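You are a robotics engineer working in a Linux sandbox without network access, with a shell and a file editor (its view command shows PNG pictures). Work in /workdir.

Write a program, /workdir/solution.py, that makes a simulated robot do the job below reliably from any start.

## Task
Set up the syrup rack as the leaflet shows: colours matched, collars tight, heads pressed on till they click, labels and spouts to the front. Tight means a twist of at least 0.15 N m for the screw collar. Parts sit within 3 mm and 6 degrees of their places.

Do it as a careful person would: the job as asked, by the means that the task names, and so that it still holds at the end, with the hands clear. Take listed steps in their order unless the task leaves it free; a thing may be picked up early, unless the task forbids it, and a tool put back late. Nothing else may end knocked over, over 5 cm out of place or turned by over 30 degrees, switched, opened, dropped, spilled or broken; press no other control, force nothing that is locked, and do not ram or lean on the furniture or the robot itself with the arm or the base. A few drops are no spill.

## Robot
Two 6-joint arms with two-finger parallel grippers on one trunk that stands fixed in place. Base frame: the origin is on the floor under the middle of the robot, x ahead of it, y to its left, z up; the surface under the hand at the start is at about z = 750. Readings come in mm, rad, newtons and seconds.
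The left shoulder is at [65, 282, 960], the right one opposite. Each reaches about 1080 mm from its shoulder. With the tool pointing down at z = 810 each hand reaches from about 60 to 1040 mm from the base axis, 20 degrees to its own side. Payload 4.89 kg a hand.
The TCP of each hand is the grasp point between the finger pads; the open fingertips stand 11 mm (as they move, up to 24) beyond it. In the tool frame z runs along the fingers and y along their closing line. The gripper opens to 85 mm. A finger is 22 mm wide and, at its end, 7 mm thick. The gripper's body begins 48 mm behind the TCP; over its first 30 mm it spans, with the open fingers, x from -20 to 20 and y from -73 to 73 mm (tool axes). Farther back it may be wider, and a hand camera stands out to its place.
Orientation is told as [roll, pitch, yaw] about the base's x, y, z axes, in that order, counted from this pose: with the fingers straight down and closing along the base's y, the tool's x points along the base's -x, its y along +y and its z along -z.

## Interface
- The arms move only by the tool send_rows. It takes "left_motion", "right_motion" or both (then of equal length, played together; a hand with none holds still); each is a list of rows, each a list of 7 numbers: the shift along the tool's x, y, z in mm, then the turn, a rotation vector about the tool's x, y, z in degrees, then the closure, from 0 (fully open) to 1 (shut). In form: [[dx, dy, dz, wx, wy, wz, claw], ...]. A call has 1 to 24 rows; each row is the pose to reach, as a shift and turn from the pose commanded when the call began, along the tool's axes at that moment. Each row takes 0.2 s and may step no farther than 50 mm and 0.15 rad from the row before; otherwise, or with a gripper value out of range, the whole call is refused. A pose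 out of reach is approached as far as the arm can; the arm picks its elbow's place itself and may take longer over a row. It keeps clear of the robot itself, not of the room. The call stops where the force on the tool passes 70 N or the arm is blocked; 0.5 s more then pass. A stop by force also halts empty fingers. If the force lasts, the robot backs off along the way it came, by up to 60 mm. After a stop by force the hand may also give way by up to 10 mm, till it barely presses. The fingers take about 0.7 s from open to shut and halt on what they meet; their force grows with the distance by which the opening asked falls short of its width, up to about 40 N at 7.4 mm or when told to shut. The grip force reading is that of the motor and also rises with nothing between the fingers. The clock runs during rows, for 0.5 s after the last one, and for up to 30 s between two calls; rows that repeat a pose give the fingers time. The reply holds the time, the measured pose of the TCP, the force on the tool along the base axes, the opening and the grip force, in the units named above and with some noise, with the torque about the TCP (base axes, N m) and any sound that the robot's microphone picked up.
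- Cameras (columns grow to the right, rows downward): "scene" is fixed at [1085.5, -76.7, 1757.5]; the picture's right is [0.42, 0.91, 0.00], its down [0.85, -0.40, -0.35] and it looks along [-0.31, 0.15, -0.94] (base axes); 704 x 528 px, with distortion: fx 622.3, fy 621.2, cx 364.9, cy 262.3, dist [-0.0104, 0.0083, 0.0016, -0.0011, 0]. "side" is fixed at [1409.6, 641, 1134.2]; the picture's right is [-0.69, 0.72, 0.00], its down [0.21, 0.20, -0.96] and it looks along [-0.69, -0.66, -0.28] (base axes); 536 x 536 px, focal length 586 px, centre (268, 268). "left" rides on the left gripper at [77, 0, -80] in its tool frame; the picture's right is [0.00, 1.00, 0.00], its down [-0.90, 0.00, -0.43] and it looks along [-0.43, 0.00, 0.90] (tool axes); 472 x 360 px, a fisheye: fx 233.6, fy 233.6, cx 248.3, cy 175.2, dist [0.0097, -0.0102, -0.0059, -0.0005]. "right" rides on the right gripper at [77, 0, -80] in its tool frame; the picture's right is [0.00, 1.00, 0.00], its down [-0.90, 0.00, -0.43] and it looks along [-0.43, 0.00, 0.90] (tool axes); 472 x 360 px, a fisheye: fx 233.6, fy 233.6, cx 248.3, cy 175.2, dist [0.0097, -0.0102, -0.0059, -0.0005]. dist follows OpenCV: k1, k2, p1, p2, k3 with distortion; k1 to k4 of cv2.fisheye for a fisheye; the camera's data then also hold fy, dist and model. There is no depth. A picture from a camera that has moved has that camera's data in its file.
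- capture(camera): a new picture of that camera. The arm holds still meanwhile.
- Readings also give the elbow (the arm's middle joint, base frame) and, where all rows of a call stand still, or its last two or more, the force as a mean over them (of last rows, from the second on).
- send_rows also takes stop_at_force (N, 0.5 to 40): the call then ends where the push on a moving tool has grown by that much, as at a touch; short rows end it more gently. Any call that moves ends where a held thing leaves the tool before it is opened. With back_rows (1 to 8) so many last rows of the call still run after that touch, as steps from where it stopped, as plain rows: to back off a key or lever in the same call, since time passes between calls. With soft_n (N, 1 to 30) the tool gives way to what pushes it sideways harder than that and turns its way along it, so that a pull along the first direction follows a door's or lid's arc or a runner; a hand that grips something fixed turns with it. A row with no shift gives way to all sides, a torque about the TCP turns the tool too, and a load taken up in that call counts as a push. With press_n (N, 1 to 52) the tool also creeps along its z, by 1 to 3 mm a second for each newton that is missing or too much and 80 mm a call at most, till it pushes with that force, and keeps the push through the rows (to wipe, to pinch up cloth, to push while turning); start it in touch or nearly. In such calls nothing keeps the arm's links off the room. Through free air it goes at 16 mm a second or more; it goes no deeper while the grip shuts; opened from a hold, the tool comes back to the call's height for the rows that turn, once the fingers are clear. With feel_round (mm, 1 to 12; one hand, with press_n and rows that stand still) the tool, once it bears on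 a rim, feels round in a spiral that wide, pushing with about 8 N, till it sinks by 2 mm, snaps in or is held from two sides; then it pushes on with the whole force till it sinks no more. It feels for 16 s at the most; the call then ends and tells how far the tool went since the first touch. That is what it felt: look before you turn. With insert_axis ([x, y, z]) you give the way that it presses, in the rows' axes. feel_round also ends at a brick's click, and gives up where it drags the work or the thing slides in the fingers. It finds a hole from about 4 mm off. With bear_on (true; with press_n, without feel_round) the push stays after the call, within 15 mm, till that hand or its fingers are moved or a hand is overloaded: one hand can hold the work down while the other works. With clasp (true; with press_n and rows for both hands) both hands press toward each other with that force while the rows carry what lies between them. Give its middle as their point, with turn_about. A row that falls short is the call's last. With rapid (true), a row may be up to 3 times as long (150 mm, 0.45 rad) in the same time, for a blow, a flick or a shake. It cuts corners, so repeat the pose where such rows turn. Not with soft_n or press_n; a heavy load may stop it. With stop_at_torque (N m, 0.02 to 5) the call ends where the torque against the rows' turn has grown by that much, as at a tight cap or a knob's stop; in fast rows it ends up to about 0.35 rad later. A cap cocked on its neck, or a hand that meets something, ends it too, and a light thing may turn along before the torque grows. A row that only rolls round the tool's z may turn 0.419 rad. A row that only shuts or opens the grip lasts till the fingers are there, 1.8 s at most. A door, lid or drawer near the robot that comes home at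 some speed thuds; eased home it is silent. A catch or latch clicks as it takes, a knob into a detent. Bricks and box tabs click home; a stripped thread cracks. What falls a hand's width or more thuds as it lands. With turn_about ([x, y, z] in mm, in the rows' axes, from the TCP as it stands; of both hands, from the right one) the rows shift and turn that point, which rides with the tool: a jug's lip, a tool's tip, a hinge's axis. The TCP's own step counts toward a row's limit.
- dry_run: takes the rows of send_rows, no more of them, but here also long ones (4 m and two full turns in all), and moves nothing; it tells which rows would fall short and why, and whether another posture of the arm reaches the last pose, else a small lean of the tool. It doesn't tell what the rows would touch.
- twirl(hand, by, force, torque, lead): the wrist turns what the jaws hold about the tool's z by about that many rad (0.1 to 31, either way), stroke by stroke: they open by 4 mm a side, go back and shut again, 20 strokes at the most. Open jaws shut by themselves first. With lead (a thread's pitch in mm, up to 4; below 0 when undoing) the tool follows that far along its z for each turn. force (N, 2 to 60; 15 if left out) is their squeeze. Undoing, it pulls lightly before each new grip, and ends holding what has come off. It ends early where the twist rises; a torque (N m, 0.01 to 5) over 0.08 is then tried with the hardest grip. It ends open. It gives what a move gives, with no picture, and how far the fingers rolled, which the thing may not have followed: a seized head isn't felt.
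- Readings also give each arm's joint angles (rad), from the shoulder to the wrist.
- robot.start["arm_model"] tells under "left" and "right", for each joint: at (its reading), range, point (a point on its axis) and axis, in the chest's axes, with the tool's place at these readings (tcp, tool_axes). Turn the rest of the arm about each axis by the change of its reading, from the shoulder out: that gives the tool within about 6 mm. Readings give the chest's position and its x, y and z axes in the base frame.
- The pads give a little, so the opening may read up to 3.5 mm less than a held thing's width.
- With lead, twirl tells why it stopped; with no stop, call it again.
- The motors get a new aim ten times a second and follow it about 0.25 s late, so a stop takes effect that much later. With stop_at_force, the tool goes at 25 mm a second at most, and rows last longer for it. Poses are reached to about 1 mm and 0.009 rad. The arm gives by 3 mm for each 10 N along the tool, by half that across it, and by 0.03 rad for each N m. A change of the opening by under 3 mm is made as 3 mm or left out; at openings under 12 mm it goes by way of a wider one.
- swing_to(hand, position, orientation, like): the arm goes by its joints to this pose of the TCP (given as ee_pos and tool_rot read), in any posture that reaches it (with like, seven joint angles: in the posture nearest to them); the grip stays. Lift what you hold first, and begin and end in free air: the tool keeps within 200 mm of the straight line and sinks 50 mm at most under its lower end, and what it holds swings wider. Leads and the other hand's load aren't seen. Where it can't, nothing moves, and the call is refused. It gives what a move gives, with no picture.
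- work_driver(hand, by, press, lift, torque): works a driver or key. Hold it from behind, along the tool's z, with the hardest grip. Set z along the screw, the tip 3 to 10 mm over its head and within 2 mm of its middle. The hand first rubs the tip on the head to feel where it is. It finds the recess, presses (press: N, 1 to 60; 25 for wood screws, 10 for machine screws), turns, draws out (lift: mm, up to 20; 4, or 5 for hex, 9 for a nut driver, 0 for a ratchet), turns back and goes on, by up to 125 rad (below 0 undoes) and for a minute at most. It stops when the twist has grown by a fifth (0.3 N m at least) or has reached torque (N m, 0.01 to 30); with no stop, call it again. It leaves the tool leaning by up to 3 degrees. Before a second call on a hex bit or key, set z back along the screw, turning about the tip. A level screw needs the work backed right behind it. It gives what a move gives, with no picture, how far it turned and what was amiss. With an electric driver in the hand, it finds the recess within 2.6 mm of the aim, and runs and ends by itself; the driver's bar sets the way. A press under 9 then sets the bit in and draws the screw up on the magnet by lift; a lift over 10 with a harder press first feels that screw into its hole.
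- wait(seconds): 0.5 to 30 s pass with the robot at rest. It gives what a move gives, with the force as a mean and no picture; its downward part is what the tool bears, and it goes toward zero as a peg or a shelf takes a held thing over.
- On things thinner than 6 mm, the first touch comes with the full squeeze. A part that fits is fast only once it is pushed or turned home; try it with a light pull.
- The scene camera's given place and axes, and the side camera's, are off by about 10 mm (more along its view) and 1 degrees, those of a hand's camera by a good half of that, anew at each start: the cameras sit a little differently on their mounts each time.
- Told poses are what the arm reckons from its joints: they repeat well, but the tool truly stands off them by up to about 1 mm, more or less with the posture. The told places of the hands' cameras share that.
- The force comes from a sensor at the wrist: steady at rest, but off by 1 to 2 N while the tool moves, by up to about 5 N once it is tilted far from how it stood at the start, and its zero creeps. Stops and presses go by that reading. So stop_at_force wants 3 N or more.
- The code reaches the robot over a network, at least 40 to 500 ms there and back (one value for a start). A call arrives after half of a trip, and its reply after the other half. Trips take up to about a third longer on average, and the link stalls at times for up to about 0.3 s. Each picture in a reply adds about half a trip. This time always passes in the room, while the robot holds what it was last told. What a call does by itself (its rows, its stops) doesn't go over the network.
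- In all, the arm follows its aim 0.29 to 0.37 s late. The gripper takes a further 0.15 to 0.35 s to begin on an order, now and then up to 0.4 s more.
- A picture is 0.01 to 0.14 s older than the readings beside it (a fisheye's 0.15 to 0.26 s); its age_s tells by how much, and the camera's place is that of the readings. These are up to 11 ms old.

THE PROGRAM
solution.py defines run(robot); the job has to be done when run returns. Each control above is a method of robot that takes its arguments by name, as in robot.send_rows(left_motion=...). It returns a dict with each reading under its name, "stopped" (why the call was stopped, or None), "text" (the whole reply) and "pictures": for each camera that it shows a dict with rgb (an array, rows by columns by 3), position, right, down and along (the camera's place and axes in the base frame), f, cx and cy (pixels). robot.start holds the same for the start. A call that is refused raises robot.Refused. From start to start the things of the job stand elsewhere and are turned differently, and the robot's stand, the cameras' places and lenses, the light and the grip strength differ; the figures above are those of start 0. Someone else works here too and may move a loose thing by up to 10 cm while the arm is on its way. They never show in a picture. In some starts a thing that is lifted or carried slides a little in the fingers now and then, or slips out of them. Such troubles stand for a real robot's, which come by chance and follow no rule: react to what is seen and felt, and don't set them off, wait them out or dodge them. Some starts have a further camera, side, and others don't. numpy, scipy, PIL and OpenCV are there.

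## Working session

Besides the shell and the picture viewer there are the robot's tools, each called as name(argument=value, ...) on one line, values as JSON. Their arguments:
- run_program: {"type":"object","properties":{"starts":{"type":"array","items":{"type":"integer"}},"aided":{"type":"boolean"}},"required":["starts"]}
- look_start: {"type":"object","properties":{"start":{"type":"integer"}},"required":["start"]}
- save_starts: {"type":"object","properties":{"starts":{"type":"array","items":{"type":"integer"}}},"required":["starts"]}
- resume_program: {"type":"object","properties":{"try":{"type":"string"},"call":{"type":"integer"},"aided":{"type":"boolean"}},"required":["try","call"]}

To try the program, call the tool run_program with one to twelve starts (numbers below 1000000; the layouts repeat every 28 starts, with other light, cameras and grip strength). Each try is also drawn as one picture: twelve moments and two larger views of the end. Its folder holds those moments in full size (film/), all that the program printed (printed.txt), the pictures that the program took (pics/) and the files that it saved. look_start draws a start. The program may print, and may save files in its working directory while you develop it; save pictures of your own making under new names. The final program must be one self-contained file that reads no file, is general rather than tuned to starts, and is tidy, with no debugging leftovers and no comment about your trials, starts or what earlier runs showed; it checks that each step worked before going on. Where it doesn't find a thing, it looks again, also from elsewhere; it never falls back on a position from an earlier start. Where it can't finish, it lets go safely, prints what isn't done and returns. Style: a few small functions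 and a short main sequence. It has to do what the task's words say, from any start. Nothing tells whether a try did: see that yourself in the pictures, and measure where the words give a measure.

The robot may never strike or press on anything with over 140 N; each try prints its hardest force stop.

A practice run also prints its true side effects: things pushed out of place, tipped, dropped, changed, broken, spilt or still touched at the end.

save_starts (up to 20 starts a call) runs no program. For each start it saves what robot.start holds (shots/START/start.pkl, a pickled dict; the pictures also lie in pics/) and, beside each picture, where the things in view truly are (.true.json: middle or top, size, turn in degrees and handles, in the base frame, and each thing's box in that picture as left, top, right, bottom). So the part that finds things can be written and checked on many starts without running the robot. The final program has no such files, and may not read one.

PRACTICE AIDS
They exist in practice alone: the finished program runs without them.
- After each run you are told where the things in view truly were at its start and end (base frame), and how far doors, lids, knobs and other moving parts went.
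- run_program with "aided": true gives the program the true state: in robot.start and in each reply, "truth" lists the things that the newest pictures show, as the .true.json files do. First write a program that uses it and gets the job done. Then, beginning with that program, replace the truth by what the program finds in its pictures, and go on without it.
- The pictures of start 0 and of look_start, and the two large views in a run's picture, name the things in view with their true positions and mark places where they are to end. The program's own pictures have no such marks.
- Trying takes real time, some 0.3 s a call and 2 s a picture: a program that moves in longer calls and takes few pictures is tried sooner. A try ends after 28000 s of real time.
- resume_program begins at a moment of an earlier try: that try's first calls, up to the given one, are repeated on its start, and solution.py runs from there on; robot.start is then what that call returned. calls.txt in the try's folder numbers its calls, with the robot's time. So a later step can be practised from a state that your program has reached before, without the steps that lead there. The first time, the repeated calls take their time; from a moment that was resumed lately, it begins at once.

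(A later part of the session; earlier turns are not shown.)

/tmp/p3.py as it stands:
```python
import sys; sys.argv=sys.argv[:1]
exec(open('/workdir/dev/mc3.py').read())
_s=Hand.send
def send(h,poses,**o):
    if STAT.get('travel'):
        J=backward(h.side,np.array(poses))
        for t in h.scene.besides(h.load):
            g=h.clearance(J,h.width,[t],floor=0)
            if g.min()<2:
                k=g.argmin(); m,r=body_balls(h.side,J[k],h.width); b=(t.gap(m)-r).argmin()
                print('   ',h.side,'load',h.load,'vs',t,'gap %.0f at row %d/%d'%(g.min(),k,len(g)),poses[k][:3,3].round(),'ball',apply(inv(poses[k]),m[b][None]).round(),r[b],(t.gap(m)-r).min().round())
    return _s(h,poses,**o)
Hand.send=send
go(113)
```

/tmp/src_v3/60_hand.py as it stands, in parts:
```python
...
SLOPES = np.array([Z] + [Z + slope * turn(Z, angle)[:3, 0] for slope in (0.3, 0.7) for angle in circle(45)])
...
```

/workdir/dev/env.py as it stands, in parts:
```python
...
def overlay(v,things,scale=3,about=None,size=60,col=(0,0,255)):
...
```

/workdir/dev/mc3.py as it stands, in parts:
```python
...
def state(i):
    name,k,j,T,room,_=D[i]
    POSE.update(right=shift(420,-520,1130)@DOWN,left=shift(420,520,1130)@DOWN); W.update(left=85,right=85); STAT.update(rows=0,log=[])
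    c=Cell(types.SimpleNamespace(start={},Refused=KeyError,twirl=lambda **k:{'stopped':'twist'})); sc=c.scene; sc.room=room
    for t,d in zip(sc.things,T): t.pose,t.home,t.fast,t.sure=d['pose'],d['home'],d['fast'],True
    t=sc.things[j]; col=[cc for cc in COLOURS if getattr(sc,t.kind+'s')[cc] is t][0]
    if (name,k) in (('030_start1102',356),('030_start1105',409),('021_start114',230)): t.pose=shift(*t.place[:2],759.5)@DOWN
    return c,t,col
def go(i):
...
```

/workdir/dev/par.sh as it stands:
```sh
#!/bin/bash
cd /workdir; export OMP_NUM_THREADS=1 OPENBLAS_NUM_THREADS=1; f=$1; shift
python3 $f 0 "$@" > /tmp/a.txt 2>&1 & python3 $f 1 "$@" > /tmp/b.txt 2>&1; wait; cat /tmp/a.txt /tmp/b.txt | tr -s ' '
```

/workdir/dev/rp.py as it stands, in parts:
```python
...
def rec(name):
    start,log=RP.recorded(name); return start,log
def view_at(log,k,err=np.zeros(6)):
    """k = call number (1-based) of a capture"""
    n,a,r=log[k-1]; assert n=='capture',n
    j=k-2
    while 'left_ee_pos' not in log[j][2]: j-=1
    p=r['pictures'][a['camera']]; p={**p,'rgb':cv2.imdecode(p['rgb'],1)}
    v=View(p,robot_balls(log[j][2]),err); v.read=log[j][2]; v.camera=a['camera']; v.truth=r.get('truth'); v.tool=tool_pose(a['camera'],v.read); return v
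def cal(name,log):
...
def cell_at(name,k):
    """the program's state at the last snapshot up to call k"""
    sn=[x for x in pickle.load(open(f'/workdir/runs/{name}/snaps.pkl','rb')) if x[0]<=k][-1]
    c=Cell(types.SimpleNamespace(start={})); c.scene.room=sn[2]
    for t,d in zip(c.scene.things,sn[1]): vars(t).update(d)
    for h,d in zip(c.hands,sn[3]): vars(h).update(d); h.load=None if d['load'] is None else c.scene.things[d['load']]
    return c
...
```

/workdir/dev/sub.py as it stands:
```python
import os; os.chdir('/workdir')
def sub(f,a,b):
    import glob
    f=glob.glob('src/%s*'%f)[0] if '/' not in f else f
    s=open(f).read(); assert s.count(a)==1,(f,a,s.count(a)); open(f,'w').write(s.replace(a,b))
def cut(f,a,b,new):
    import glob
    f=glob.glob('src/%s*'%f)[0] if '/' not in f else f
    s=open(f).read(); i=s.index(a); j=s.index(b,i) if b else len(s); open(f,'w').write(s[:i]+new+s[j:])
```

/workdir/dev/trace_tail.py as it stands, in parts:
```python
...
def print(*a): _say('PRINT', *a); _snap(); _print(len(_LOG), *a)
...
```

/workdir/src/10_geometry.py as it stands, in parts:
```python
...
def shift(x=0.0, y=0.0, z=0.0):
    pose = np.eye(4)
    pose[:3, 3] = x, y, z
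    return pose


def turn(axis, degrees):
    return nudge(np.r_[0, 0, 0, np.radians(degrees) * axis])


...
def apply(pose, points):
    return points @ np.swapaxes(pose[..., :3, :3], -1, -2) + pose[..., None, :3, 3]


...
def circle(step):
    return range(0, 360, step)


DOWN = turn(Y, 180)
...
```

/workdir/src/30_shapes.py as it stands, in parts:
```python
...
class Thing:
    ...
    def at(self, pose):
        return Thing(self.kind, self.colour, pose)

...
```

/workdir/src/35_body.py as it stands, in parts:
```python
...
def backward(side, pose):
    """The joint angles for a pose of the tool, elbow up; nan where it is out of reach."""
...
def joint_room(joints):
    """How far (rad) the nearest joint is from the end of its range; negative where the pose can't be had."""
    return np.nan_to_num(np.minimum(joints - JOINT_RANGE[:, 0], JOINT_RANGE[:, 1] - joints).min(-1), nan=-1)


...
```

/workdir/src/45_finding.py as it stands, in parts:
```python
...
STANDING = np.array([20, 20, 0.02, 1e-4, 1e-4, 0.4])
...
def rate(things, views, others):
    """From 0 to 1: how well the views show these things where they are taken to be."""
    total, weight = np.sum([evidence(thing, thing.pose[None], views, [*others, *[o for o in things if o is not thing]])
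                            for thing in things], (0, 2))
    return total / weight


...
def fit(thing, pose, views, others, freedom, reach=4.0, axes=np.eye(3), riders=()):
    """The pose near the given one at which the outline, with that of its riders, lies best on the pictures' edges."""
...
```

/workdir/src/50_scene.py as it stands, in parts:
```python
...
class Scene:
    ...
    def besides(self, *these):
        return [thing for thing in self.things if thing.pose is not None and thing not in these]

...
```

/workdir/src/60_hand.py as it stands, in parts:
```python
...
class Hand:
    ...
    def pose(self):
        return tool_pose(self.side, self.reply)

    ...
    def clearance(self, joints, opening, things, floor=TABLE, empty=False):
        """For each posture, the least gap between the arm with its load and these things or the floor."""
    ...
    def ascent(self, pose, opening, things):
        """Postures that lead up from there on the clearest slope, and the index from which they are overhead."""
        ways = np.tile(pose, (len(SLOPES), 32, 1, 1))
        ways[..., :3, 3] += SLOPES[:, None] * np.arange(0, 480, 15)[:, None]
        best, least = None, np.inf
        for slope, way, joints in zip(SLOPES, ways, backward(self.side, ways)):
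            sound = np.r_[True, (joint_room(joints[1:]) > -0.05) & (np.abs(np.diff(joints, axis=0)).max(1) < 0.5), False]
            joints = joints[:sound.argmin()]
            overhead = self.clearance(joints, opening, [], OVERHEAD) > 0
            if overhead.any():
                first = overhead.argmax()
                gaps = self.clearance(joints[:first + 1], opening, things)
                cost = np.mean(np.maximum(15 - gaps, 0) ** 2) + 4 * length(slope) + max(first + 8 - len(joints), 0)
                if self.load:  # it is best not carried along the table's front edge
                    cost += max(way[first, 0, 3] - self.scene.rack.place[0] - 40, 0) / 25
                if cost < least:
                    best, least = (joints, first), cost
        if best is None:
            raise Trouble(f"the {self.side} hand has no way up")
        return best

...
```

```bash
cd /workdir; python3 - <<'E'
exec(open('/workdir/dev/sub.py').read())
sub('60','''        ways = np.tile(pose, (len(SLOPES), 32, 1, 1))
        ways[..., :3, 3] += SLOPES[:, None] * np.arange(0, 480, 15)[:, None]
''','''        slopes = np.r_[SLOPES, [Z - pose[:3, 2] * (X + Y) / max(-pose[2, 2], 0.7)]]  # the last is back along the fingers
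        ways = np.tile(pose, (len(slopes), 32, 1, 1))
        ways[..., :3, 3] += slopes[:, None] * np.arange(0, 480, 15)[:, None]
''')
sub('60','zip(SLOPES, ways,','zip(slopes, ways,')
E
cat >> /tmp/p3.py <<'E'
c,t,col=state(113); h=c.hands[0]
_a=Hand.ascent
def asc(self,pose,opening,things):
    if self.load and pose[2,3]<860 and pose[1,3]>100 and not STAT.get('once'):
        STAT['once']=1
        print(pose.round(2),backward(self.side,pose))
        for s in np.r_[SLOPES,[Z - pose[:3, 2] * (X + Y) / max(-pose[2, 2], 0.7)]]:
            W_=np.array([shift(*s*k)@pose for k in range(0,200,15)]); J=backward(self.side,W_)
            print(s,self.clearance(J,opening,things).round(),joint_room(J).min().round(2))
    return _a(self,pose,opening,things)
Hand.ascent=asc; go(113)
E
python3 /tmp/p3.py
```

```text
    right load None vs cream head gap -2 at row 28/32 [691.  65. 913.] ball [[ 77.  14. -90.]] 26.0 -2.0
    right load orange head vs board gap -11 at row 1/43 [640. 132. 850.] ball [[ -6. -30. -27.]] 10.0 -11.0
    right load orange head vs green head gap -4 at row 1/43 [640. 132. 850.] ball [[  -0.   -0. -115.]] 44.0 -4.0
OK   113 0272001 270 orange head tilt 180 board [ -85. -140.] rack [111. -64.] 7s | l:PUSH rack [ -0. -49.] lean 30 (3s) r:orange_head 30>150 ANY LYING gap -2 gap -11 r:orange_head 45>135 ANY LYING r:orange_head 24>60 ANY
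    right load None vs cream head gap -2 at row 28/32 [691.  65. 913.] ball [[ 77.  14. -90.]] 26.0 -2.0
[[  0.84  -0.26  -0.48 655.14]
 [ -0.22  -0.97   0.13 116.28]
 [ -0.5    0.    -0.87 818.19]
 [  0.     0.     0.     1.  ]] [ 0.46  1.14  0.62  1.35  1.23 -2.49]
[0. 0. 1.] [  4.  -3.  -5. -12. -13. -14. -12.  -5.  -1.  12.  23.  nan  nan  nan] -1.0
[0.3 0.  1. ] [ 4.  1.  3. -2. -1.  0. nan nan nan nan nan nan nan nan] -1.0
[0.21 0.21 1.  ] [ 4.  1.  4.  1. -5. -7. nan nan nan nan nan nan nan nan] -1.0
[0.  0.3 1. ] [  4.  -1.  -3.  -0. -11. -11.  -4.  nan  nan  nan  nan  nan  nan  nan] -1.0
[-0.21  0.21  1.  ] [  4.  -4.  -6.  -5.  -5. -12.   0.   8.  22.  37.  32.  37.  43.  nan] -1.0
[-0.3  0.   1. ] [  4.  -7. -12. -13. -17. -16.  -1.   8.  21.  34.  43.  51.  53.  56.] 0.41
[-0.21 -0.21  1.  ] [  4.  -7. -13. -15. -17. -18. -15.  -0.   5.  17.  29.  37.  40.  48.] 0.44
[-0.  -0.3  1. ] [  4.  -5.  -8. -14. -13. -16. -12. -11.  -8.   1.   2.   2.  10.  24.] 0.26
[ 0.21 -0.21  1.  ] [ 4. -2. -1. -8. -7. -6. -4. -6. -5. -3. nan nan nan nan] -1.0
[0.7 0.  1. ] [ 4.  6. 10. 13. nan nan nan nan nan nan nan nan nan nan] -1.0
[0.49 0.49 1.  ] [  4.   7.   4. -18.  nan  nan  nan  nan  nan  nan  nan  nan  nan  nan] -1.0
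[0.  0.7 1. ] [ 4.  1. -5. -6. -9. nan nan nan nan nan nan nan nan nan] -1.0
[-0.49  0.49  1.  ] [  4.  -4. -11.  -6.  -5.  -0.  12.  22.  36.  33.  42.  47.  31.  35.] 0.05
[-0.7  0.   1. ] [  4. -11. -21. -21. -11.   2.  -5. -10.   1.  16.  32.  46.  45.  43.] 0.36
[-0.49 -0.49  1.  ] [  4. -12. -24. -27. -16. -15.   1.  11.  17.  24.  36.  50.  48.  54.] 0.41
[-0.  -0.7  1. ] [  4.  -7. -10.  -7. -10. -16.  -9. -11.  -9.  -4.   1.   8.  23.  40.] 0.32
[ 0.49 -0.49  1.  ] [ 4. -1. -6.  3.  9. 12.  1. -3. nan nan nan nan nan nan] -1.0
[ 0.56 -0.15  1.  ] [ 4.  3.  4.  8. 13. nan nan nan nan nan nan nan nan nan] -1.0
    right load orange head vs board gap -11 at row 1/43 [640. 132. 850.] ball [[ -6. -30. -27.]] 10.0 -11.0
    right load orange head vs green head gap -4 at row 1/43 [640. 132. 850.] ball [[  -0.   -0. -115.]] 44.0 -4.0
OK   113 0272001 270 orange head tilt 180 board [ -85. -140.] rack [111. -64.] 6s | l:PUSH rack [ -0. -49.] lean 30 (2s) r:orange_head 30>150 ANY LYING gap -2 gap -11 r:orange_head 45>135 ANY LYING r:orange_head 24>60 ANY
```

```bash
cd /workdir; python3 - <<'E'
exec(open('/workdir/dev/sub.py').read())
sub('60','''        slopes = np.r_[SLOPES, [Z - pose[:3, 2] * (X + Y) / max(-pose[2, 2], 0.7)]]  # the last is back along the fingers
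        ways = np.tile(pose, (len(slopes), 32, 1, 1))
        ways[..., :3, 3] += slopes[:, None] * np.arange(0, 480, 15)[:, None]
''','''        ways = np.tile(pose, (len(SLOPES), 32, 1, 1))
        ways[..., :3, 3] += SLOPES[:, None] * np.arange(0, 480, 15)[:, None]
''')
sub('60','zip(slopes, ways,','zip(SLOPES, ways,')
E
time dev/par.sh dev/dry.py > /tmp/dry_new.txt; cut -c1-220 /tmp/dry_new.txt; (time dev/par.sh dev/mc3.py all > /tmp/mc3_b.txt); grep -c ^OK /tmp/mc3_b.txt; grep -v ^OK /tmp/mc3_b.txt | cut -c1-250
```

```text
0 | 13s | rows | 2305 | rack | 72.0 | r:orange_flask 20>60 | r:rack 0>0 | l:cream_pump 10>10
2 | 17s | rows | 2124 | rack | 54.0 | r:rack 0>0
4 | 9s | rows | 2090 | rack | 51.0 | r:rack 0>0
6 | 12s | rows | 2163 | rack | 0.0 | l:orange_pump 10>10 | l:cream_head 10>10
8 | 16s | rows | 2188 | rack | 45.0 | r:rack 0>0
10 | 15s | rows | 2346 | rack | 116.0 | r:cream_flask 9>15 | r:green_flask 31>60 | l:rack 0>0 | r:orange_flask 15>15
12 | 16s | rows | 2377 | rack | 0.0 | r:cream_flask 45>45 | r:green_flask 46>45
14 | 11s | rows | 2455 | rack | 0.0 | r:cream_flask 32>45 | l:orange_flask 6>30 | r:green_flask 47>45
16 | 6s | rows | 2038 | rack | 0.0 | l:cream_head 30>30
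20 | 8s | rows | 2135 | rack | 43.0 | r:rack 0>0 | l:cream_pump 10>10 | l:cream_head 20>20
22 | 10s | rows | 2360 | rack | 34.0 | r:orange_flask 46>45 | l:green_flask 31>30 | r:rack 0>0 | r:cream_flask 15>15 | l:green_head 20>20
25 | 9s | rows | 2266 | rack | 23.0 | r:orange_flask 45>45 | r:rack 0>0 | l:green_head 10>10
27 | 7s | rows | 2118 | rack | 0.0 | r:orange_flask 22>60
1 | 11s | rows | 2050 | rack | 0.0 | r:orange_flask 5>0
3 | 12s | rows | 2387 | rack | 40.0 | r:orange_flask 47>45 | r:green_flask 47>45 | r:rack 0>0 | l:cream_pump 10>10 | l:orange_pump 10>10 | l:green_head 10>10
5 | 14s | rows | 2042 | rack | 0.0 | l:green_head 30>30
7 | 8s | rows | 2199 | rack | 45.0 | r:green_flask 46>45 | r:rack 0>0
9 | 7s | rows | 1995 | rack | 0.0
11 | 7s | rows | 2252 | rack | 0.0 | r:orange_flask 12>0 | r:green_flask 31>60 | l:cream_head 20>20
13 | 8s | rows | 2201 | rack | 23.0 | r:rack 0>0 | l:cream_pump 10>10 | l:cream_head 20>20 | l:green_head 10>10
15 | 8s | rows | 2160 | rack | 0.0 | r:cream_flask 37>30
19 | 7s | rows | 2252 | rack | 0.0 | r:green_flask 10>90 ANY LYING | r:green_flask 31>60 ANY | l:green_head 20>20
21 | 9s | rows | 2236 | rack | 11.0 | r:green_flask 47>45 | r:rack 0>0 | l:cream_pump 10>10
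23 | 16s | rows | 2498 | rack | 36.0 | r:cream_flask 34>60 ANY | r:orange_flask 33>45 | r:rack 0>0
26 | 15s | rows | 2139 | rack | 36.0 | r:orange_flask 15>75 | r:rack 0>0 | l:cream_pump 10>10 | l:cream_head 10>10
108
FAIL 40 018130 105 cream pump tilt 88 board [-7. 17.] rack [ -19. -210.] 26s NOGRIP | l:PUSH pump [ 12. -21.] lean 12 (3s) r:orange_head 10>10 l:PUSH pump [49. 0.] lean 12 (2s) l:PUSH pump [ 21. -12.] lean 12 (5s)
FAIL 50 021128 117 cream pump tilt 93 board [-36. -23.] rack [-135. -232.] 34s NOGRIP | l:PUSH pump [24. 0.] lean 60 (6s) l:PUSH pump [23. -6.] lean 45 (9s) l:PUSH pump [49. 0.] lean 30 (3s) r:PUSH pump [12. 21.] lean 30 (1s) l:cream_head 30>30
FAIL 54 021140 166 cream pump tilt 83 board [-120. 31.] rack [-224. -240.] 71s NOGRIP | l:PUSH pump [-13. -47.] lean 30 (18s)
FAIL 98 0301109 733 green head tilt 177 board [-180. -81.] rack [ 57. -196.] 4s NOGRIP |
FAIL 71 021147 579 collar tilt 82 board [-192. -448.] rack [-134. 155.] 7s NOGRIP |
FAIL 85 0301102 356 collar tilt 180 board [-136. -151.] rack [148. 40.] 5s NOGRIP |
real	2m28.674s
user	3m47.985s
sys	0m1.667s

real	5m7.874s
user	7m20.275s
sys	0m1.388s
```

```bash
cd /workdir; time dev/par.sh dev/drop_eval.py pump | cut -c1-150; time dev/par.sh dev/drop_eval.py head > /tmp/head_eval.txt; grep -c ^ok /tmp/head_eval.txt; grep ^BAD /tmp/head_eval.txt; awk '$1=="ok" && $(NF-1)<0.47' /tmp/head_eval.txt
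```

```text
ok 021_start128 230 cream true t 85 [749. 217. 765.] got t85 e [0.3 1.5 1.3] r 0.67 4s
ok 021_start128 241 cream true t 85 [749. 217. 765.] got t85 e [0.6 1.8 0.8] r 0.71 3s
ok 021_start128 269 cream true t 108 [667. 17. 777.] got t108 e [0. 0.6 1.2] r 0.64 3s
ok 021_start128 299 cream true t 85 [ 576. -460. 759.] got t85 e [0.4 1. 2.7] r 0.77 2s
ok 021_start142 168 cream true t 85 [660. 218. 759.] got t85 e [ 0.9 -0.7 1.4] r 0.72 3s
ok 021_start147 256 cream true t 85 [737. 307. 765.] got t84 e [1.5 0.4 1. ] r 0.70 2s
ok 021_start147 268 cream true t 85 [737. 307. 765.] got t84 e [1.7 0.5 1.1] r 0.68 2s
ok 030_start1105 181 orange true t 85 [730. 209. 766.] got t85 e [-0.7 2. -0.1] r 0.70 2s
ok 030_start1105 232 orange true t 85 [ 666. -101. 760.] got t85 e [-0.5 0.1 1.2] r 0.75 1s
ok 030_start1110 127 cream true t 95 [839. 221. 766.] got t92 e [ 1.1 -0.6 -1.9] r 0.74 2s
ok 030_start1110 155 cream true t 88 [ 665. -155. 761.] got t88 e [0.4 0.9 2. ] r 0.75 2s
ok 030_start1122 145 cream true t 85 [675. 176. 760.] got t85 e [0.9 1.2 0.2] r 0.74 3s
ok 030_start1122 172 cream true t 85 [ 739. -276. 759.] got t85 e [-0.3 0.5 1.4] r 0.77 2s
ok 018_start113 162 orange true t 85 [746. 357. 766.] got t83 e [-0.8 -1.8 -2.1] r 0.61 2s
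ok 018_start136 140 cream true t 85 [790. 276. 765.] got t85 e [-2.2 0. 0.3] r 0.70 4s
ok 018_start136 192 orange true t 85 [762. 199. 766.] got t85 e [-0.8 1. -0.2] r 0.70 2s
ok 018_start136 291 orange true t 85 [762. 199. 766.] got t85 e [-1.6 0.9 -1.1] r 0.70 2s
ok 021_start140 269 cream true t 85 [808. 307. 765.] got t85 e [ 0.7 -1.9 1.1] r 0.65 3s
ok 021_start140 280 cream true t 85 [808. 307. 765.] got t82 e [ 1.7 -0.2 -2.4] r 0.65 3s
BAD 030_start1116 339 orange true t 84 [812. 101. 765.] got t9 e [-79.1 -52.3 64.1] r 0.06 2s
BAD 030_start1116 613 orange true t 84 [812. 101. 765.] got t6 e [-76.6 -57.8 65.7] r 0.05 2s
266
BAD 018_start116 368 cream true t 180 [765. 201. 768.] got t33 e [-2.5 -1.3 -6.1] r 0.47 3s
BAD 021_start145 751 green true t 180 [770. 253. 768.] got t107 e [ 1.8 8. -3. ] r 0.48 2s
BAD 025_start1049 1611 cream true t 0 [756. 328. 768.] got t0 e [ 32. -45.6 0.5] r 0.38 3s
BAD 025_start1049 1622 cream true t 0 [756. 328. 768.] got t0 e [20.4 -1. 0.5] r 0.39 3s
BAD 030_start1104 1213 green true t 180 [780. 348. 768.] got t0 e [-1.5 2.4 -0.1] r 0.38 2s
BAD 030_start1104 1301 green true t 94 [643. 217. 766.] got t0 e [ 1.3 -4.5 1.8] r 0.48 2s
BAD 030_start1116 791 cream true t 180 [700. 274. 768.] got t175 e [13.4 23.7 -1.2] r 0.48 3s
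BAD 030_start1116 866 cream true t 180 [700. 274. 768.] got t178 e [13.1 23.7 -1. ] r 0.48 3s
BAD 030_start1116 1275 green true t 180 [808. 128. 768.] got t0 e [4.4 1.4 0.1] r 0.34 2s
BAD 030_start1116 1286 green true t 180 [808. 128. 768.] got t0 e [-0.3 4.7 0.1] r 0.41 2s
BAD 021_start143 1428 orange true t 180 [826. 114. 768.] got t102 e [ 1. 7.8 -5.5] r 0.39 2s
BAD 025_start1052 1099 cream true t 180 [656. 299. 768.] got t175 e [-0.4 27.8 -1.8] r 0.45 2s
BAD 025_start1052 1110 cream true t 180 [656. 299. 768.] got t179 e [ 0.3 28.2 -0.7] r 0.42 2s
BAD 030_start1109 458 cream true t 180 [740. 280. 768.] got t24 e [-10.4 5.7 5.9] r 0.44 2s
BAD 030_start1122 1672 cream true t 94 [755. 347. 782.] got t0 e [ 11.5 4. -13.5] r 0.15 2s
BAD 030_start1122 1739 cream true t 94 [755. 347. 782.] got t0 e [ 9.1 0.9 -13.5] r 0.18 2s
ok 026_start1023 293 cream true t 0 [744. 332. 768.] got t6 e [ 0.1 1.7 -1.5] r 0.46 3s
ok 026_start1052 290 cream true t 0 [723. 339. 768.] got t0 e [0.1 1.1 0.5] r 0.42 3s
ok 030_start1116 768 cream true t 0 [794. 282. 768.] got t0 e [0.1 2.3 0.5] r 0.46 3s
ok 025_start1052 1015 cream true t 0 [723. 340. 768.] got t0 e [-0.5 0.7 0.1] r 0.41 3s
ok 025_start1052 1917 green true t 0 [743. 260. 768.] got t3 e [-1. 0.5 -1.8] r 0.38 1s
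ok 025_start1052 1934 green true t 0 [743. 260. 768.] got t4 e [-0.9 0.4 -1.8] r 0.43 1s
ok 026_start1036 337 cream true t 0 [842. 332. 768.] got t0 e [-0.4 -0.4 0.5] r 0.40 3s
ok 030_start1112 600 green true t 0 [745. 210. 768.] got t3 e [ 1.3 0.2 -2.1] r 0.41 1s
ok 030_start1112 625 green true t 180 [633. 268. 768.] got t176 e [1.9 1.2 1.6] r 0.37 1s
ok 030_start1112 636 green true t 180 [633. 268. 768.] got t177 e [1. 1.4 1.4] r 0.43 1s
real	0m54.797s
user	1m9.405s
sys	0m2.334s

real	5m58.754s
user	9m38.528s
sys	0m4.598s
```

```bash
cd /workdir; cat > /tmp/h1.py <<'E'
exec(open('/workdir/dev/rp.py').read())
rows=[]; keep=[]
for name,k,col in [('030_start1104',1213,'green'),('030_start1116',1275,'green'),('030_start1116',791,'cream'),('030_start1109',458,'cream'),('025_start1052',1099,'cream'),('021_start145',751,'green'),('021_start143',1428,'orange'),('018_start116',368,'cream')]:
    st,L=rec(name); E=cal(name,L); ks=[j+1 for j in range(k-14,k) if L[j][0]=='capture'][-4:]
    vs=[view_at(L,j,E[L[j-1][1]['camera']]) for j in ks]
    t=[t for j in ks for t in L[j-1][2].get('truth') or [] if t['name']==col+' pump head'][-1]
    c=cell_at(name,k-1); sc=c.scene; h=sc.heads[col]; p=np.array(t['centre'],float)
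    res=[]
    for a in circle(15):
        P=shift(*p)@turn(Z,a)@DOWN@shift(y=14); P=fit(h,P,vs,sc.besides(h),STANDING/4,2); res.append((rate([h.at(P)],vs,sc.besides(h)),a,P))
    r,a,P=max(res,key=lambda x:x[0]); print(name,k,col,t['yaw'],'best upside-down near truth: r %.2f'%r,a,(apply(P,np.array([[0,-14.,0]]))[0]-p).round(1))
    rows.append(np.hstack([overlay(v,[],2,p,40) for v in vs]+[overlay(v,[h.at(P)],2,p,40) for v in vs]))
    keep.append((name,k,col,ks,t,P))
pickle.dump(keep,open('/workdir/cache/updown.pkl','wb'))
cv2.imwrite('/workdir/view/h1.png',np.vstack(rows))
E
python3 /tmp/h1.py
```

```text
030_start1104 1213 green 57.0 best upside-down near truth: r 0.67 240 [-1.5 -1.1  0. ]
030_start1116 1275 green -167.0 best upside-down near truth: r 0.74 15 [-0.2  1.3  0. ]
030_start1116 791 cream 127.0 best upside-down near truth: r 0.48 315 [-0.1  1.8  0. ]
030_start1109 458 cream -49.0 best upside-down near truth: r 0.43 135 [-0.6  0.1  0. ]
025_start1052 1099 cream -172.0 best upside-down near truth: r 0.46 0 [-0.8  1.   0. ]
021_start145 751 green -105.0 best upside-down near truth: r 0.74 75 [1.  0.6 0. ]
021_start143 1428 orange -107.0 best upside-down near truth: r 0.57 90 [-1.4 -0.1 -0. ]
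018_start116 368 cream -66.0 best upside-down near truth: r 0.55 120 [ 1.2 -1.5  0. ]
```

View /workdir/view/h1.png

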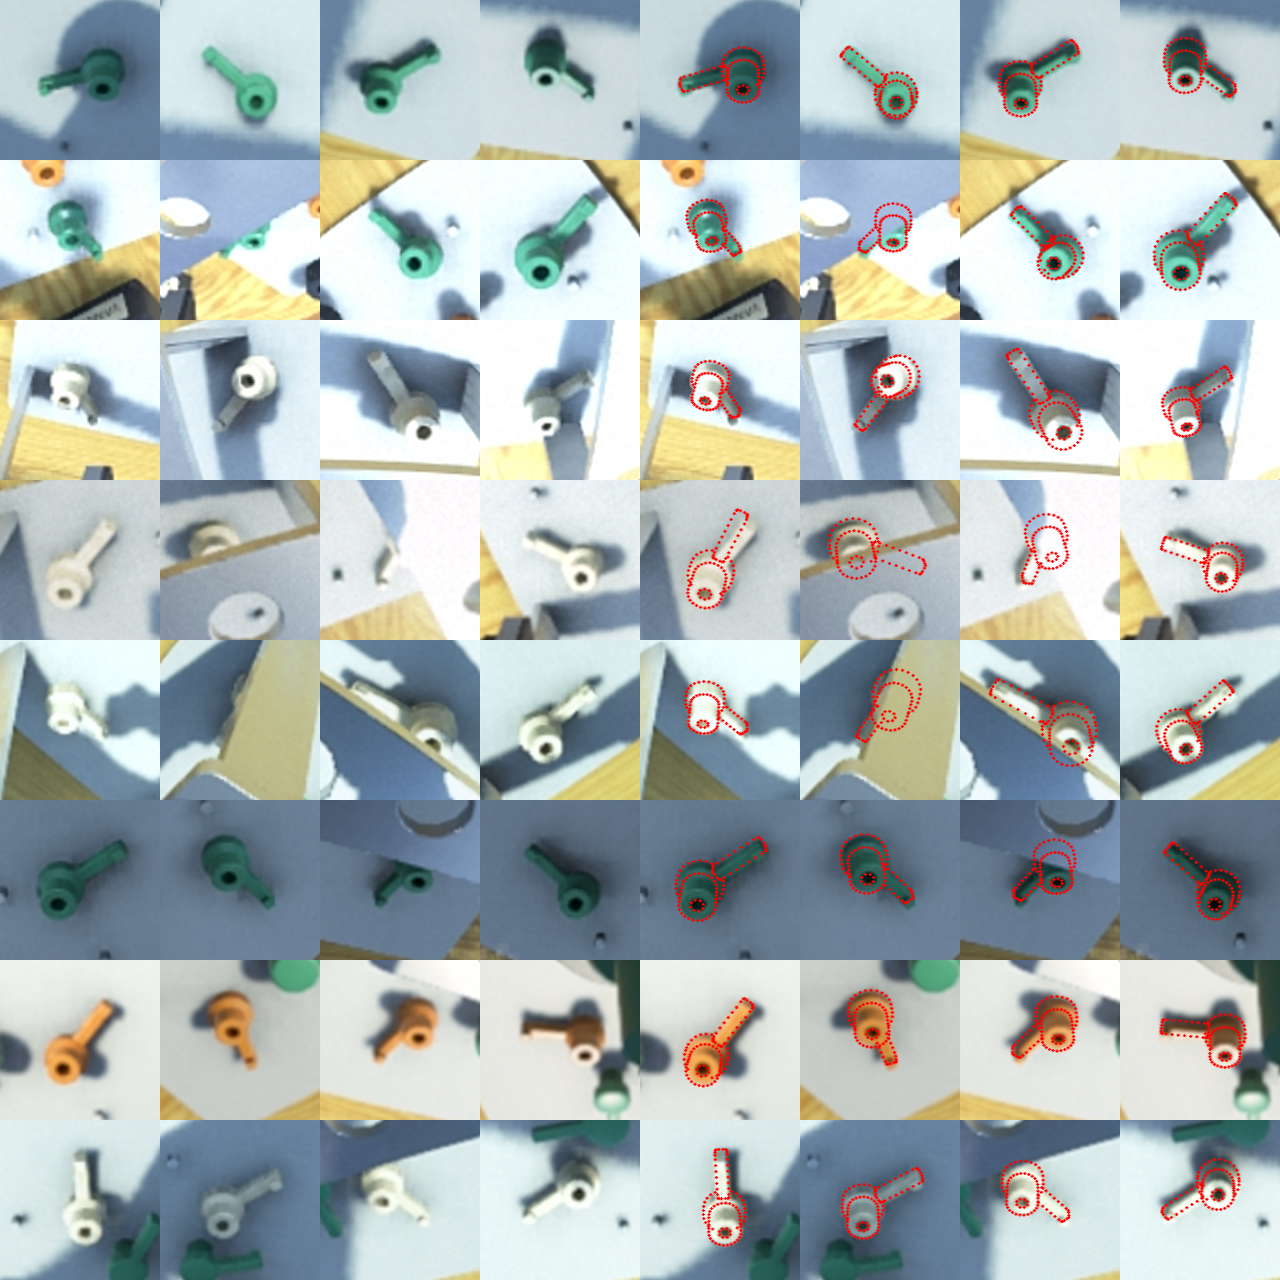

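```bash
cd /workdir && ls backups src dev && cmp solution.py backups/final_v7.py && echo same && cp -r src backups/src_v9 && wc -l src/*.py && ls runs | tail -5
```

```text
backups:
final_v7.py
src_v3
src_v3b
src_v4
src_v6
src_v7
src_v8_pinch

dev:
base.py
build.py
data.py
drop_eval.py
dry.py
env.py
fall_cases.py
fall_eval.py
find_eval.py
handview.py
kin.py
lw.py
mc.py
mc2.py
mc3.py
mcf.sh
mk_bench.py
mk_drops.py
mont.py
par.sh
replay.py
rp.py
show.py
stage_tail.py
stage_tail_old.py
stuck.py
sub.py
survey_tail.py
t10.py
t11.py
t11b.py
t12.py
t13.py
t14.py
t16.py
t17.py
t2.py
t20.py
t21.py
t22.py
t23.py
t24.py
t25.py
t26.py
t27.py
t28.py
t3.py
t4.py
t5.py
t6.py
t7.py
t8.py
t9.py
t_cal.py
tr.sh
trace_tail.py
traced.txt
truth.py

src:
10_geometry.py
20_camera.py
30_shapes.py
35_body.py
40_calibration.py
45_finding.py
50_scene.py
60_hand.py
70_looking.py
80_handling.py
85_moves.py
90_job.py
same
   74 src/10_geometry.py
   89 src/20_camera.py
  148 src/30_shapes.py
   87 src/35_body.py
   74 src/40_calibration.py
  197 src/45_finding.py
  136 src/50_scene.py
  157 src/60_hand.py
  166 src/70_looking.py
  192 src/80_handling.py
  180 src/85_moves.py
  288 src/90_job.py
 1788 total
030_start1112
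030_start1116
030_start1120
030_start1121
030_start1122
```

```bash
cd /workdir && cat src/10_*.py src/20_*.py src/30_*.py
```

```text
"""Sets up the syrup rack in the leaflet's order: rack, flasks, pumps, collars, heads.

The hand cameras are calibrated on the grain of the table, and each thing is found by fitting its outline to their
pictures. A thing is looked at again just before it is gripped and after it is let go, and is set in its place by
touch. A step that goes wrong raises Trouble and is begun anew from what is then seen.
"""
import itertools

import cv2
import numpy as np
from scipy.spatial.distance import cdist
from scipy.spatial.transform import Rotation

# ---------------------------------------------------------------- poses (4 x 4, mm)

X, Y, Z = np.eye(3)
inv = np.linalg.inv


def shift(x=0.0, y=0.0, z=0.0):
    pose = np.eye(4)
    pose[:3, 3] = x, y, z
    return pose


def turn(axis, degrees):
    return nudge(np.r_[0, 0, 0, np.radians(degrees) * axis])


def nudge(six):
    """The pose made of a shift and a rotation vector."""
    pose = shift(*six[:3])
    pose[:3, :3] = cv2.Rodrigues(np.array(six[3:], float))[0]
    return pose


def six_of(pose):
    return np.r_[pose[:3, 3], Rotation.from_matrix(pose[:3, :3]).as_rotvec()]


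def apply(pose, points):
    return points @ np.swapaxes(pose[..., :3, :3], -1, -2) + pose[..., None, :3, 3]


def length(vectors):
    return np.linalg.norm(vectors, axis=-1)


def unit(vectors):
    return vectors / np.maximum(length(vectors), 1e-9)[..., None]


def dot(a, b):
    return (a * b).sum(-1)


def tilt_of(pose):
    return np.degrees(np.arccos(np.clip(pose[2, 2], -1, 1)))


def heading_of(pose):
    return np.degrees(np.arctan2(pose[1, 0], pose[0, 0]))


def grid(*axes):
    return np.stack(np.meshgrid(*axes, indexing="ij"), -1).reshape(-1, len(axes)).astype(float)


def circle(step):
    return range(0, 360, step)


DOWN = turn(Y, 180)
TABLE = 750.0

# ---------------------------------------------------------------- pictures

# Ranges of log red/green, log green/blue and log brightness, each less that of the table's wood in the shade.
# A second range is the same colour in direct sunlight, or where it mirrors the sky.
TINTS = {
    "wood": [((-0.08, 0.10), (-0.12, 0.2), (-0.8, 1.2))],
    "cream": [((-0.19, 0.0), (-0.43, -0.25), (-0.25, 2)), ((-0.1, 0.01), (-0.3, -0.13), (0.25, 2))],
    "orange": [((0.16, 0.5), (-0.02, 0.6), (-1.0, 1.2)), ((0.15, 0.22), (-0.25, 0.0), (-1.0, 1.2))],
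    "green": [((-1.3, -0.38), (-0.45, 0.05), (-1.0, 1.2))],
    "dark": [((-0.34, -0.04), (-0.72, -0.33), (-4, -0.4)), ((-0.17, 0.02), (-0.48, -0.22), (-4, 0.35))],
    "pale": [((-0.3, 0.0), (-0.64, -0.3), (-0.25, 2))],
}


class View:
    """One picture of a hand's fisheye camera; the balls are the robot, which hides a part of it."""

    def __init__(self, picture, balls, error):
        self.rgb = np.ascontiguousarray(picture["rgb"])
        self.told = shift(*picture["position"])
        self.told[:3, :3] = np.array([picture["right"], picture["down"], picture["along"]]).T
        self.focal = np.array([picture["f"], picture.get("fy", picture["f"])])
        self.middle = np.array([picture["cx"], picture["cy"]])
        self.bend = np.float32([*picture["dist"][3::-1], 1])
        self.correct(error)
        self.open = self.open_part(*balls)
        self.smooth = cv2.GaussianBlur(self.rgb.astype(np.float32), (0, 0), 0.7)
        self.burnt = np.clip((self.smooth.min(-1) - 225) / 20, 0, 1)
        red, green, blue = np.moveaxis(np.log(self.smooth + 6), -1, 0)
        hues = np.stack([red - green, green - blue, green], -1)
        self.hues, self.tints = hues - self.wood_hue(hues), {}

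    def correct(self, error):
        self.pose = self.told @ nudge(error)
        self.eye = self.pose[:3, 3]

    def project(self, points):
        x, y, z = np.moveaxis(((points - self.eye) @ self.pose[:3, :3]).astype(np.float32), -1, 0)
        off = np.maximum(np.hypot(x, y), 1e-6)
        angle = np.minimum(np.arctan2(off, z), 1.4)
        gain = angle * np.polyval(self.bend, angle * angle) / off
        return np.stack([x * gain, y * gain], -1) * self.focal + self.middle

    def sample(self, image, pixels):
        flat = np.asarray(pixels, np.float32).reshape(-1, 2)
        padded = np.pad(flat, ((0, 512 - len(flat) % 512), (0, 0))).reshape(-1, 512, 2)
        values = cv2.remap(image, padded, None, cv2.INTER_LINEAR, borderMode=cv2.BORDER_REPLICATE)
        return values.reshape(-1, *image.shape[2:])[:len(flat)].reshape(*pixels.shape[:-1], *image.shape[2:])

    def open_part(self, middles, radii):
        rows, columns = self.rgb.shape[:2]
        mask = np.zeros((rows, columns), np.uint8)
        cv2.circle(mask, self.middle.astype(int), int(self.focal[0]), 1, -1)
        ranges = length(middles - self.eye)
        for pixel, radius, away in zip(self.project(middles), radii, ranges):
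            if away > 1.5 * radius and np.abs(pixel).max() < 2000:
                cv2.circle(mask, pixel.astype(int), int(3 + 1.1 * self.focal[0] * np.arcsin(radius / away)), 0, -1)
        return cv2.rectangle(mask, (0, 0), (columns - 1, rows - 1), 0, 6)

    def shows(self, pixels):
        return self.sample(self.open, pixels) > 0

    def pixel_size(self, points):
        return length(points - self.eye) / self.focal[0]

    def wood_hue(self, hues):
        """The colour of the table's wood in the shade, which is the yardstick for all others."""
        pixels = self.project(grid(np.arange(450, 950, 6), np.arange(-600, 600, 6), [TABLE]))
        found = self.sample(hues, pixels[self.shows(pixels)])
        found = found[(np.abs(found[:, 0] - 0.06) < 0.13) & (np.abs(found[:, 1] - 0.44) < 0.16) & (found[:, 2] > 3.6)]
        if len(found) < 30:
            return np.float32([0.06, 0.4, 4.8])
        return np.median(found[found[:, 2] < np.percentile(found[:, 2], 15) + 0.35], 0)

    def tint(self, name):
        """For each pixel, from 0 to 1, how well it goes with that colour."""
        if name not in self.tints:
            low, high = np.moveaxis(np.float32(TINTS[name]), -1, 0)[:, :, None, None]
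            beyond = np.maximum(np.maximum(low - self.hues, self.hues - high), 0) / np.float32([0.05, 0.05, 0.2])
            self.tints[name] = np.exp(-dot(beyond, beyond).min(0) / 2)
        return self.tints[name]

    def change(self, these, those, faint=False):
        """The squared difference of colours in just visible steps; a faint thing has to be brighter or yellower."""
        change = (self.sample(self.hues, these) - self.sample(self.hues, those)) / np.float32([0.04, 0.05, 0.05])
        whole, of_hue = dot(change, change), dot(change[..., :2], change[..., :2])
        shadow = faint & (change[..., 2] < 0) & (change[..., 1] < 1.5)
        return np.where(shadow, 0.02 * whole + 0.1 * of_hue, whole)

# ---------------------------------------------------------------- the things and their shapes

COLOURS = ("cream", "orange", "green")
POCKETS = dict(zip(COLOURS, (-72.0, 0.0, 72.0)))
IN_POCKET = 59  # the height of a flask's middle over that of the rack
SEATS = {"pump": 79, "collar": 65, "head": 112}  # and of the other parts over that of the flask


class Part:
    """A prism with rounded corners (a cylinder by default); without height it is a mark on a face."""

    def __init__(self, width, depth, low, high, radius=None, at=np.eye(4), pale=False):
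        self.half = np.array([width, depth, high - low]) / 2
        self.radius = width / 2 if radius is None else radius
        self.at, self.pale, self.solid = at @ shift(z=(low + high) / 2), pale, high > low

    def outline(self, step):
        """Corners of the polygon that stands for the cross-section."""
        angles = np.radians(grid(np.arange(4) * 90, np.linspace(0, 90, 7 if self.radius > 6 else 3)))
        quarter, angle = angles[:, 0] + np.pi / 4, angles.sum(1)
        corners = (np.sign(np.c_[np.cos(quarter), np.sin(quarter)]) * (self.half[:2] - self.radius)
                   + self.radius * np.c_[np.cos(angle), np.sin(angle)])
        return np.concatenate([np.linspace(a, b, int(np.ceil(length(b - a) / step - 1e-6)), endpoint=False)
                               for a, b in zip(corners, np.roll(corners, -1, 0))])

    def edges(self, step):
        """Short pieces of edge: rows of middle, run and the normals of the two faces that meet there."""
        corners = np.pad(self.outline(step), ((0, 0), (0, 1)))
        runs = np.roll(corners, -1, 0) - corners
        sides, ups, top = unit(np.cross(runs, Z)), np.tile(Z, (len(runs), 1)), self.half[2]
        pieces = [(corners + runs / 2 + top * Z, runs, sides, ups)]
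        if self.solid:
            count = int(np.ceil(2 * top / step))
            pieces.append((corners + runs / 2 - top * Z, runs, sides, -ups))
            pieces += [(corners + top * ((2 * k + 1) / count - 1) * Z, ups * 2 * top / count, sides, np.roll(sides, 1, 0))
                       for k in range(count)]
        rows = np.concatenate([np.stack(piece, 1) for piece in pieces])
        rows = rows[dot(rows[:, 2], rows[:, 3]) < 0.9999] @ self.at[:3, :3].T
        rows[:, 0] += self.at[:3, 3]
        return rows

    def balls(self):
        """Balls (x, y, z, radius) that roughly fill the part."""
        radius = max(self.half.min(), 4)
        spans = np.maximum(self.half - radius, 0)
        middles = grid(*[np.linspace(-span, span, 1 + int(np.ceil(span / radius))) for span in spans])
        return np.c_[apply(self.at, middles), np.full(len(middles), radius)]

    def gap(self, points):
        """Signed distance from points in the part's own frame."""
        over = np.abs(points) - self.half
        flat = over[..., :2] + self.radius
        side = length(np.maximum(flat, 0)) + np.minimum(flat.max(-1), 0) - self.radius
        return np.hypot(np.maximum(side, 0), np.maximum(over[..., 2], 0)) + np.minimum(np.maximum(side, over[..., 2]), 0)


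class Shape:
    """Parts, with heights on the axis at which the thing shows its colour, and a radius (mm) that lies outside it there."""

    def __init__(self, step, cores, girth, *parts):
        self.cores, self.girth = np.outer(cores, Z), girth
        self.solids = [part for part in parts if part.solid]
        edges = [part.edges(step) for part in parts]
        self.edges = np.concatenate(edges)
        counts = [len(rows) for rows in edges]
        self.marks = np.repeat([not part.solid for part in parts], counts)
        self.pale = np.repeat([part.pale for part in parts], counts)
        self.size = length(self.edges[:, 0]).max()
        self.balls = np.concatenate([part.balls() for part in self.solids])

    def outline(self, poses, eye, every=1):
        """The pieces of edge that the eye has in outline: which pose, which piece, place, outward way, length."""
        middles, _, sides, ups = np.moveaxis(self.edges, 1, 0)
        eyes = ((eye - poses[:, :3, 3])[:, None] @ poses[:, :3, :3])[:, 0]
        first, second = eyes @ sides.T - dot(middles, sides), eyes @ ups.T - dot(middles, ups)
        shown = np.where(self.marks, second > 0.35 * length(eyes)[:, None], first * second < 0)
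        which, piece = (indices[::every] for indices in np.nonzero(shown))
        across = np.cross(self.edges[piece, 1], unit(eyes[which] - middles[piece]))
        outward = unit(across) * np.sign(dot(across, np.where(self.marks[:, None], -sides, sides + ups)[piece]))[:, None]
        turned = np.stack([middles[piece], outward], 1) @ np.swapaxes(poses[which, :3, :3], 1, 2)
        return which, piece, turned[:, 0] + poses[which, :3, 3], turned[:, 1], length(across)


SHAPES = {
    "rack": Shape(12, [10], 70, Part(229, 85, -17.5, 18, 5),
                  *[Part(52.5, 52.5, 18, 18, 1, shift(x)) for x in POCKETS.values()]),
    "flask": Shape(9, [-42, 42], 42, Part(49.5, 49.5, -68.7, 41.5, 6), Part(25.5, 25.5, 41.5, 69), Part(18.3, 18.3, 69, 69)),
    "pump": Shape(5, [0], 16, Part(7, 7, 9.5, 32), Part(15.5, 15.5, -8, 9.5), Part(26, 26, -10, -8, pale=True),
                  Part(15.5, 15.5, -49, -10, pale=True), Part(5, 5, -128, -49, pale=True)),
    "collar": Shape(5, [0], 25, Part(34.3, 34.3, -10, 9.5), Part(16.4, 16.4, 9.5, 9.5), Part(28, 28, 10, 10, at=DOWN)),
    "head": Shape(4, [7], 18, Part(24.5, 24.5, 4, 12), Part(18, 18, -12.5, 4), Part(6.5, 29, 6, 12, 1, shift(y=-25)),
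                  Part(7, 7, 12.5, 12.5, at=DOWN)),
    "board": Shape(16, [0], 170, Part(250, 230, -6, 0, 12), Part(41, 210, 119, 122, 3, shift(-85)),
                   *[Part(30, 5, 0, 119, 1, shift(-85, y)) for y in (-101, 101)]),
    "leaflet": Shape(30, [0], 260, Part(300, 420, -3, 0, 1, turn(Y, 60))),
}


class Thing:
    def __init__(self, kind, colour, pose=None):
        self.kind, self.colour, self.shape, self.pose = kind, colour, SHAPES[kind], pose
        self.sure = self.vouched = self.fell = False  # seen there; seen there again after a doubt; dropped since
        self.home = self.fast = False  # in its place in the rack; screwed or snapped on
        self.faces_known = kind not in ("flask", "rack")
        self.faint = (kind, colour) == ("head", "cream")  # shows less against the board than its own shadow does
        self.missed_at, self.failed_grips = [], []  # places where it proved not to be; poses of the tool that didn't get it
        self.stuck_in = []  # poses from which it could not be brought to its place

    def __str__(self):
        return self.kind if self.colour in ("pale", "dark") else f"{self.colour} {self.kind}"

    @property
    def place(self):
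        return self.pose[:3, 3]

    @property
    def attitude(self):
        return shift(*-self.place) @ self.pose

    def at(self, pose):
        return Thing(self.kind, self.colour, pose)

    def is_at(self, pose):
        return self.pose is not None and length(pose[:3, 3] - self.place) < 4

    def gap(self, points):
        """The distance from each point to the thing; exact only near by."""
        gaps = length(points - self.place) - self.shape.size
        near = gaps < 90
        if near.any():
            gaps[near] = np.min([part.gap(apply(inv(self.pose @ part.at), points[near])) for part in self.shape.solids], 0)
        return gaps

    def stands_by(self, points, margin):
        """Whether the thing stands on the table within that margin of the spot under each point."""
        return self.pose is not None and self.gap(points * (X + Y) + TABLE * Z) < margin

    def hides(self, points, eye):
        """Which points lie behind this thing, seen from the eye."""
        hidden = np.zeros(len(points), bool)
        for part in self.shape.solids:
            into = inv(self.pose @ part.at)
            starts, half = apply(into, points), part.half - [0.3 * part.radius + 0.2] * np.array([1, 1, 0]) - 0.2
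            ways = apply(into, eye[None]) - starts + 1e-9
            a, b = (-half - starts) / ways, (half - starts) / ways
            hidden |= np.maximum(np.minimum(a, b).max(1), 0) < np.minimum(np.maximum(a, b).min(1), 1)
        return hidden
```

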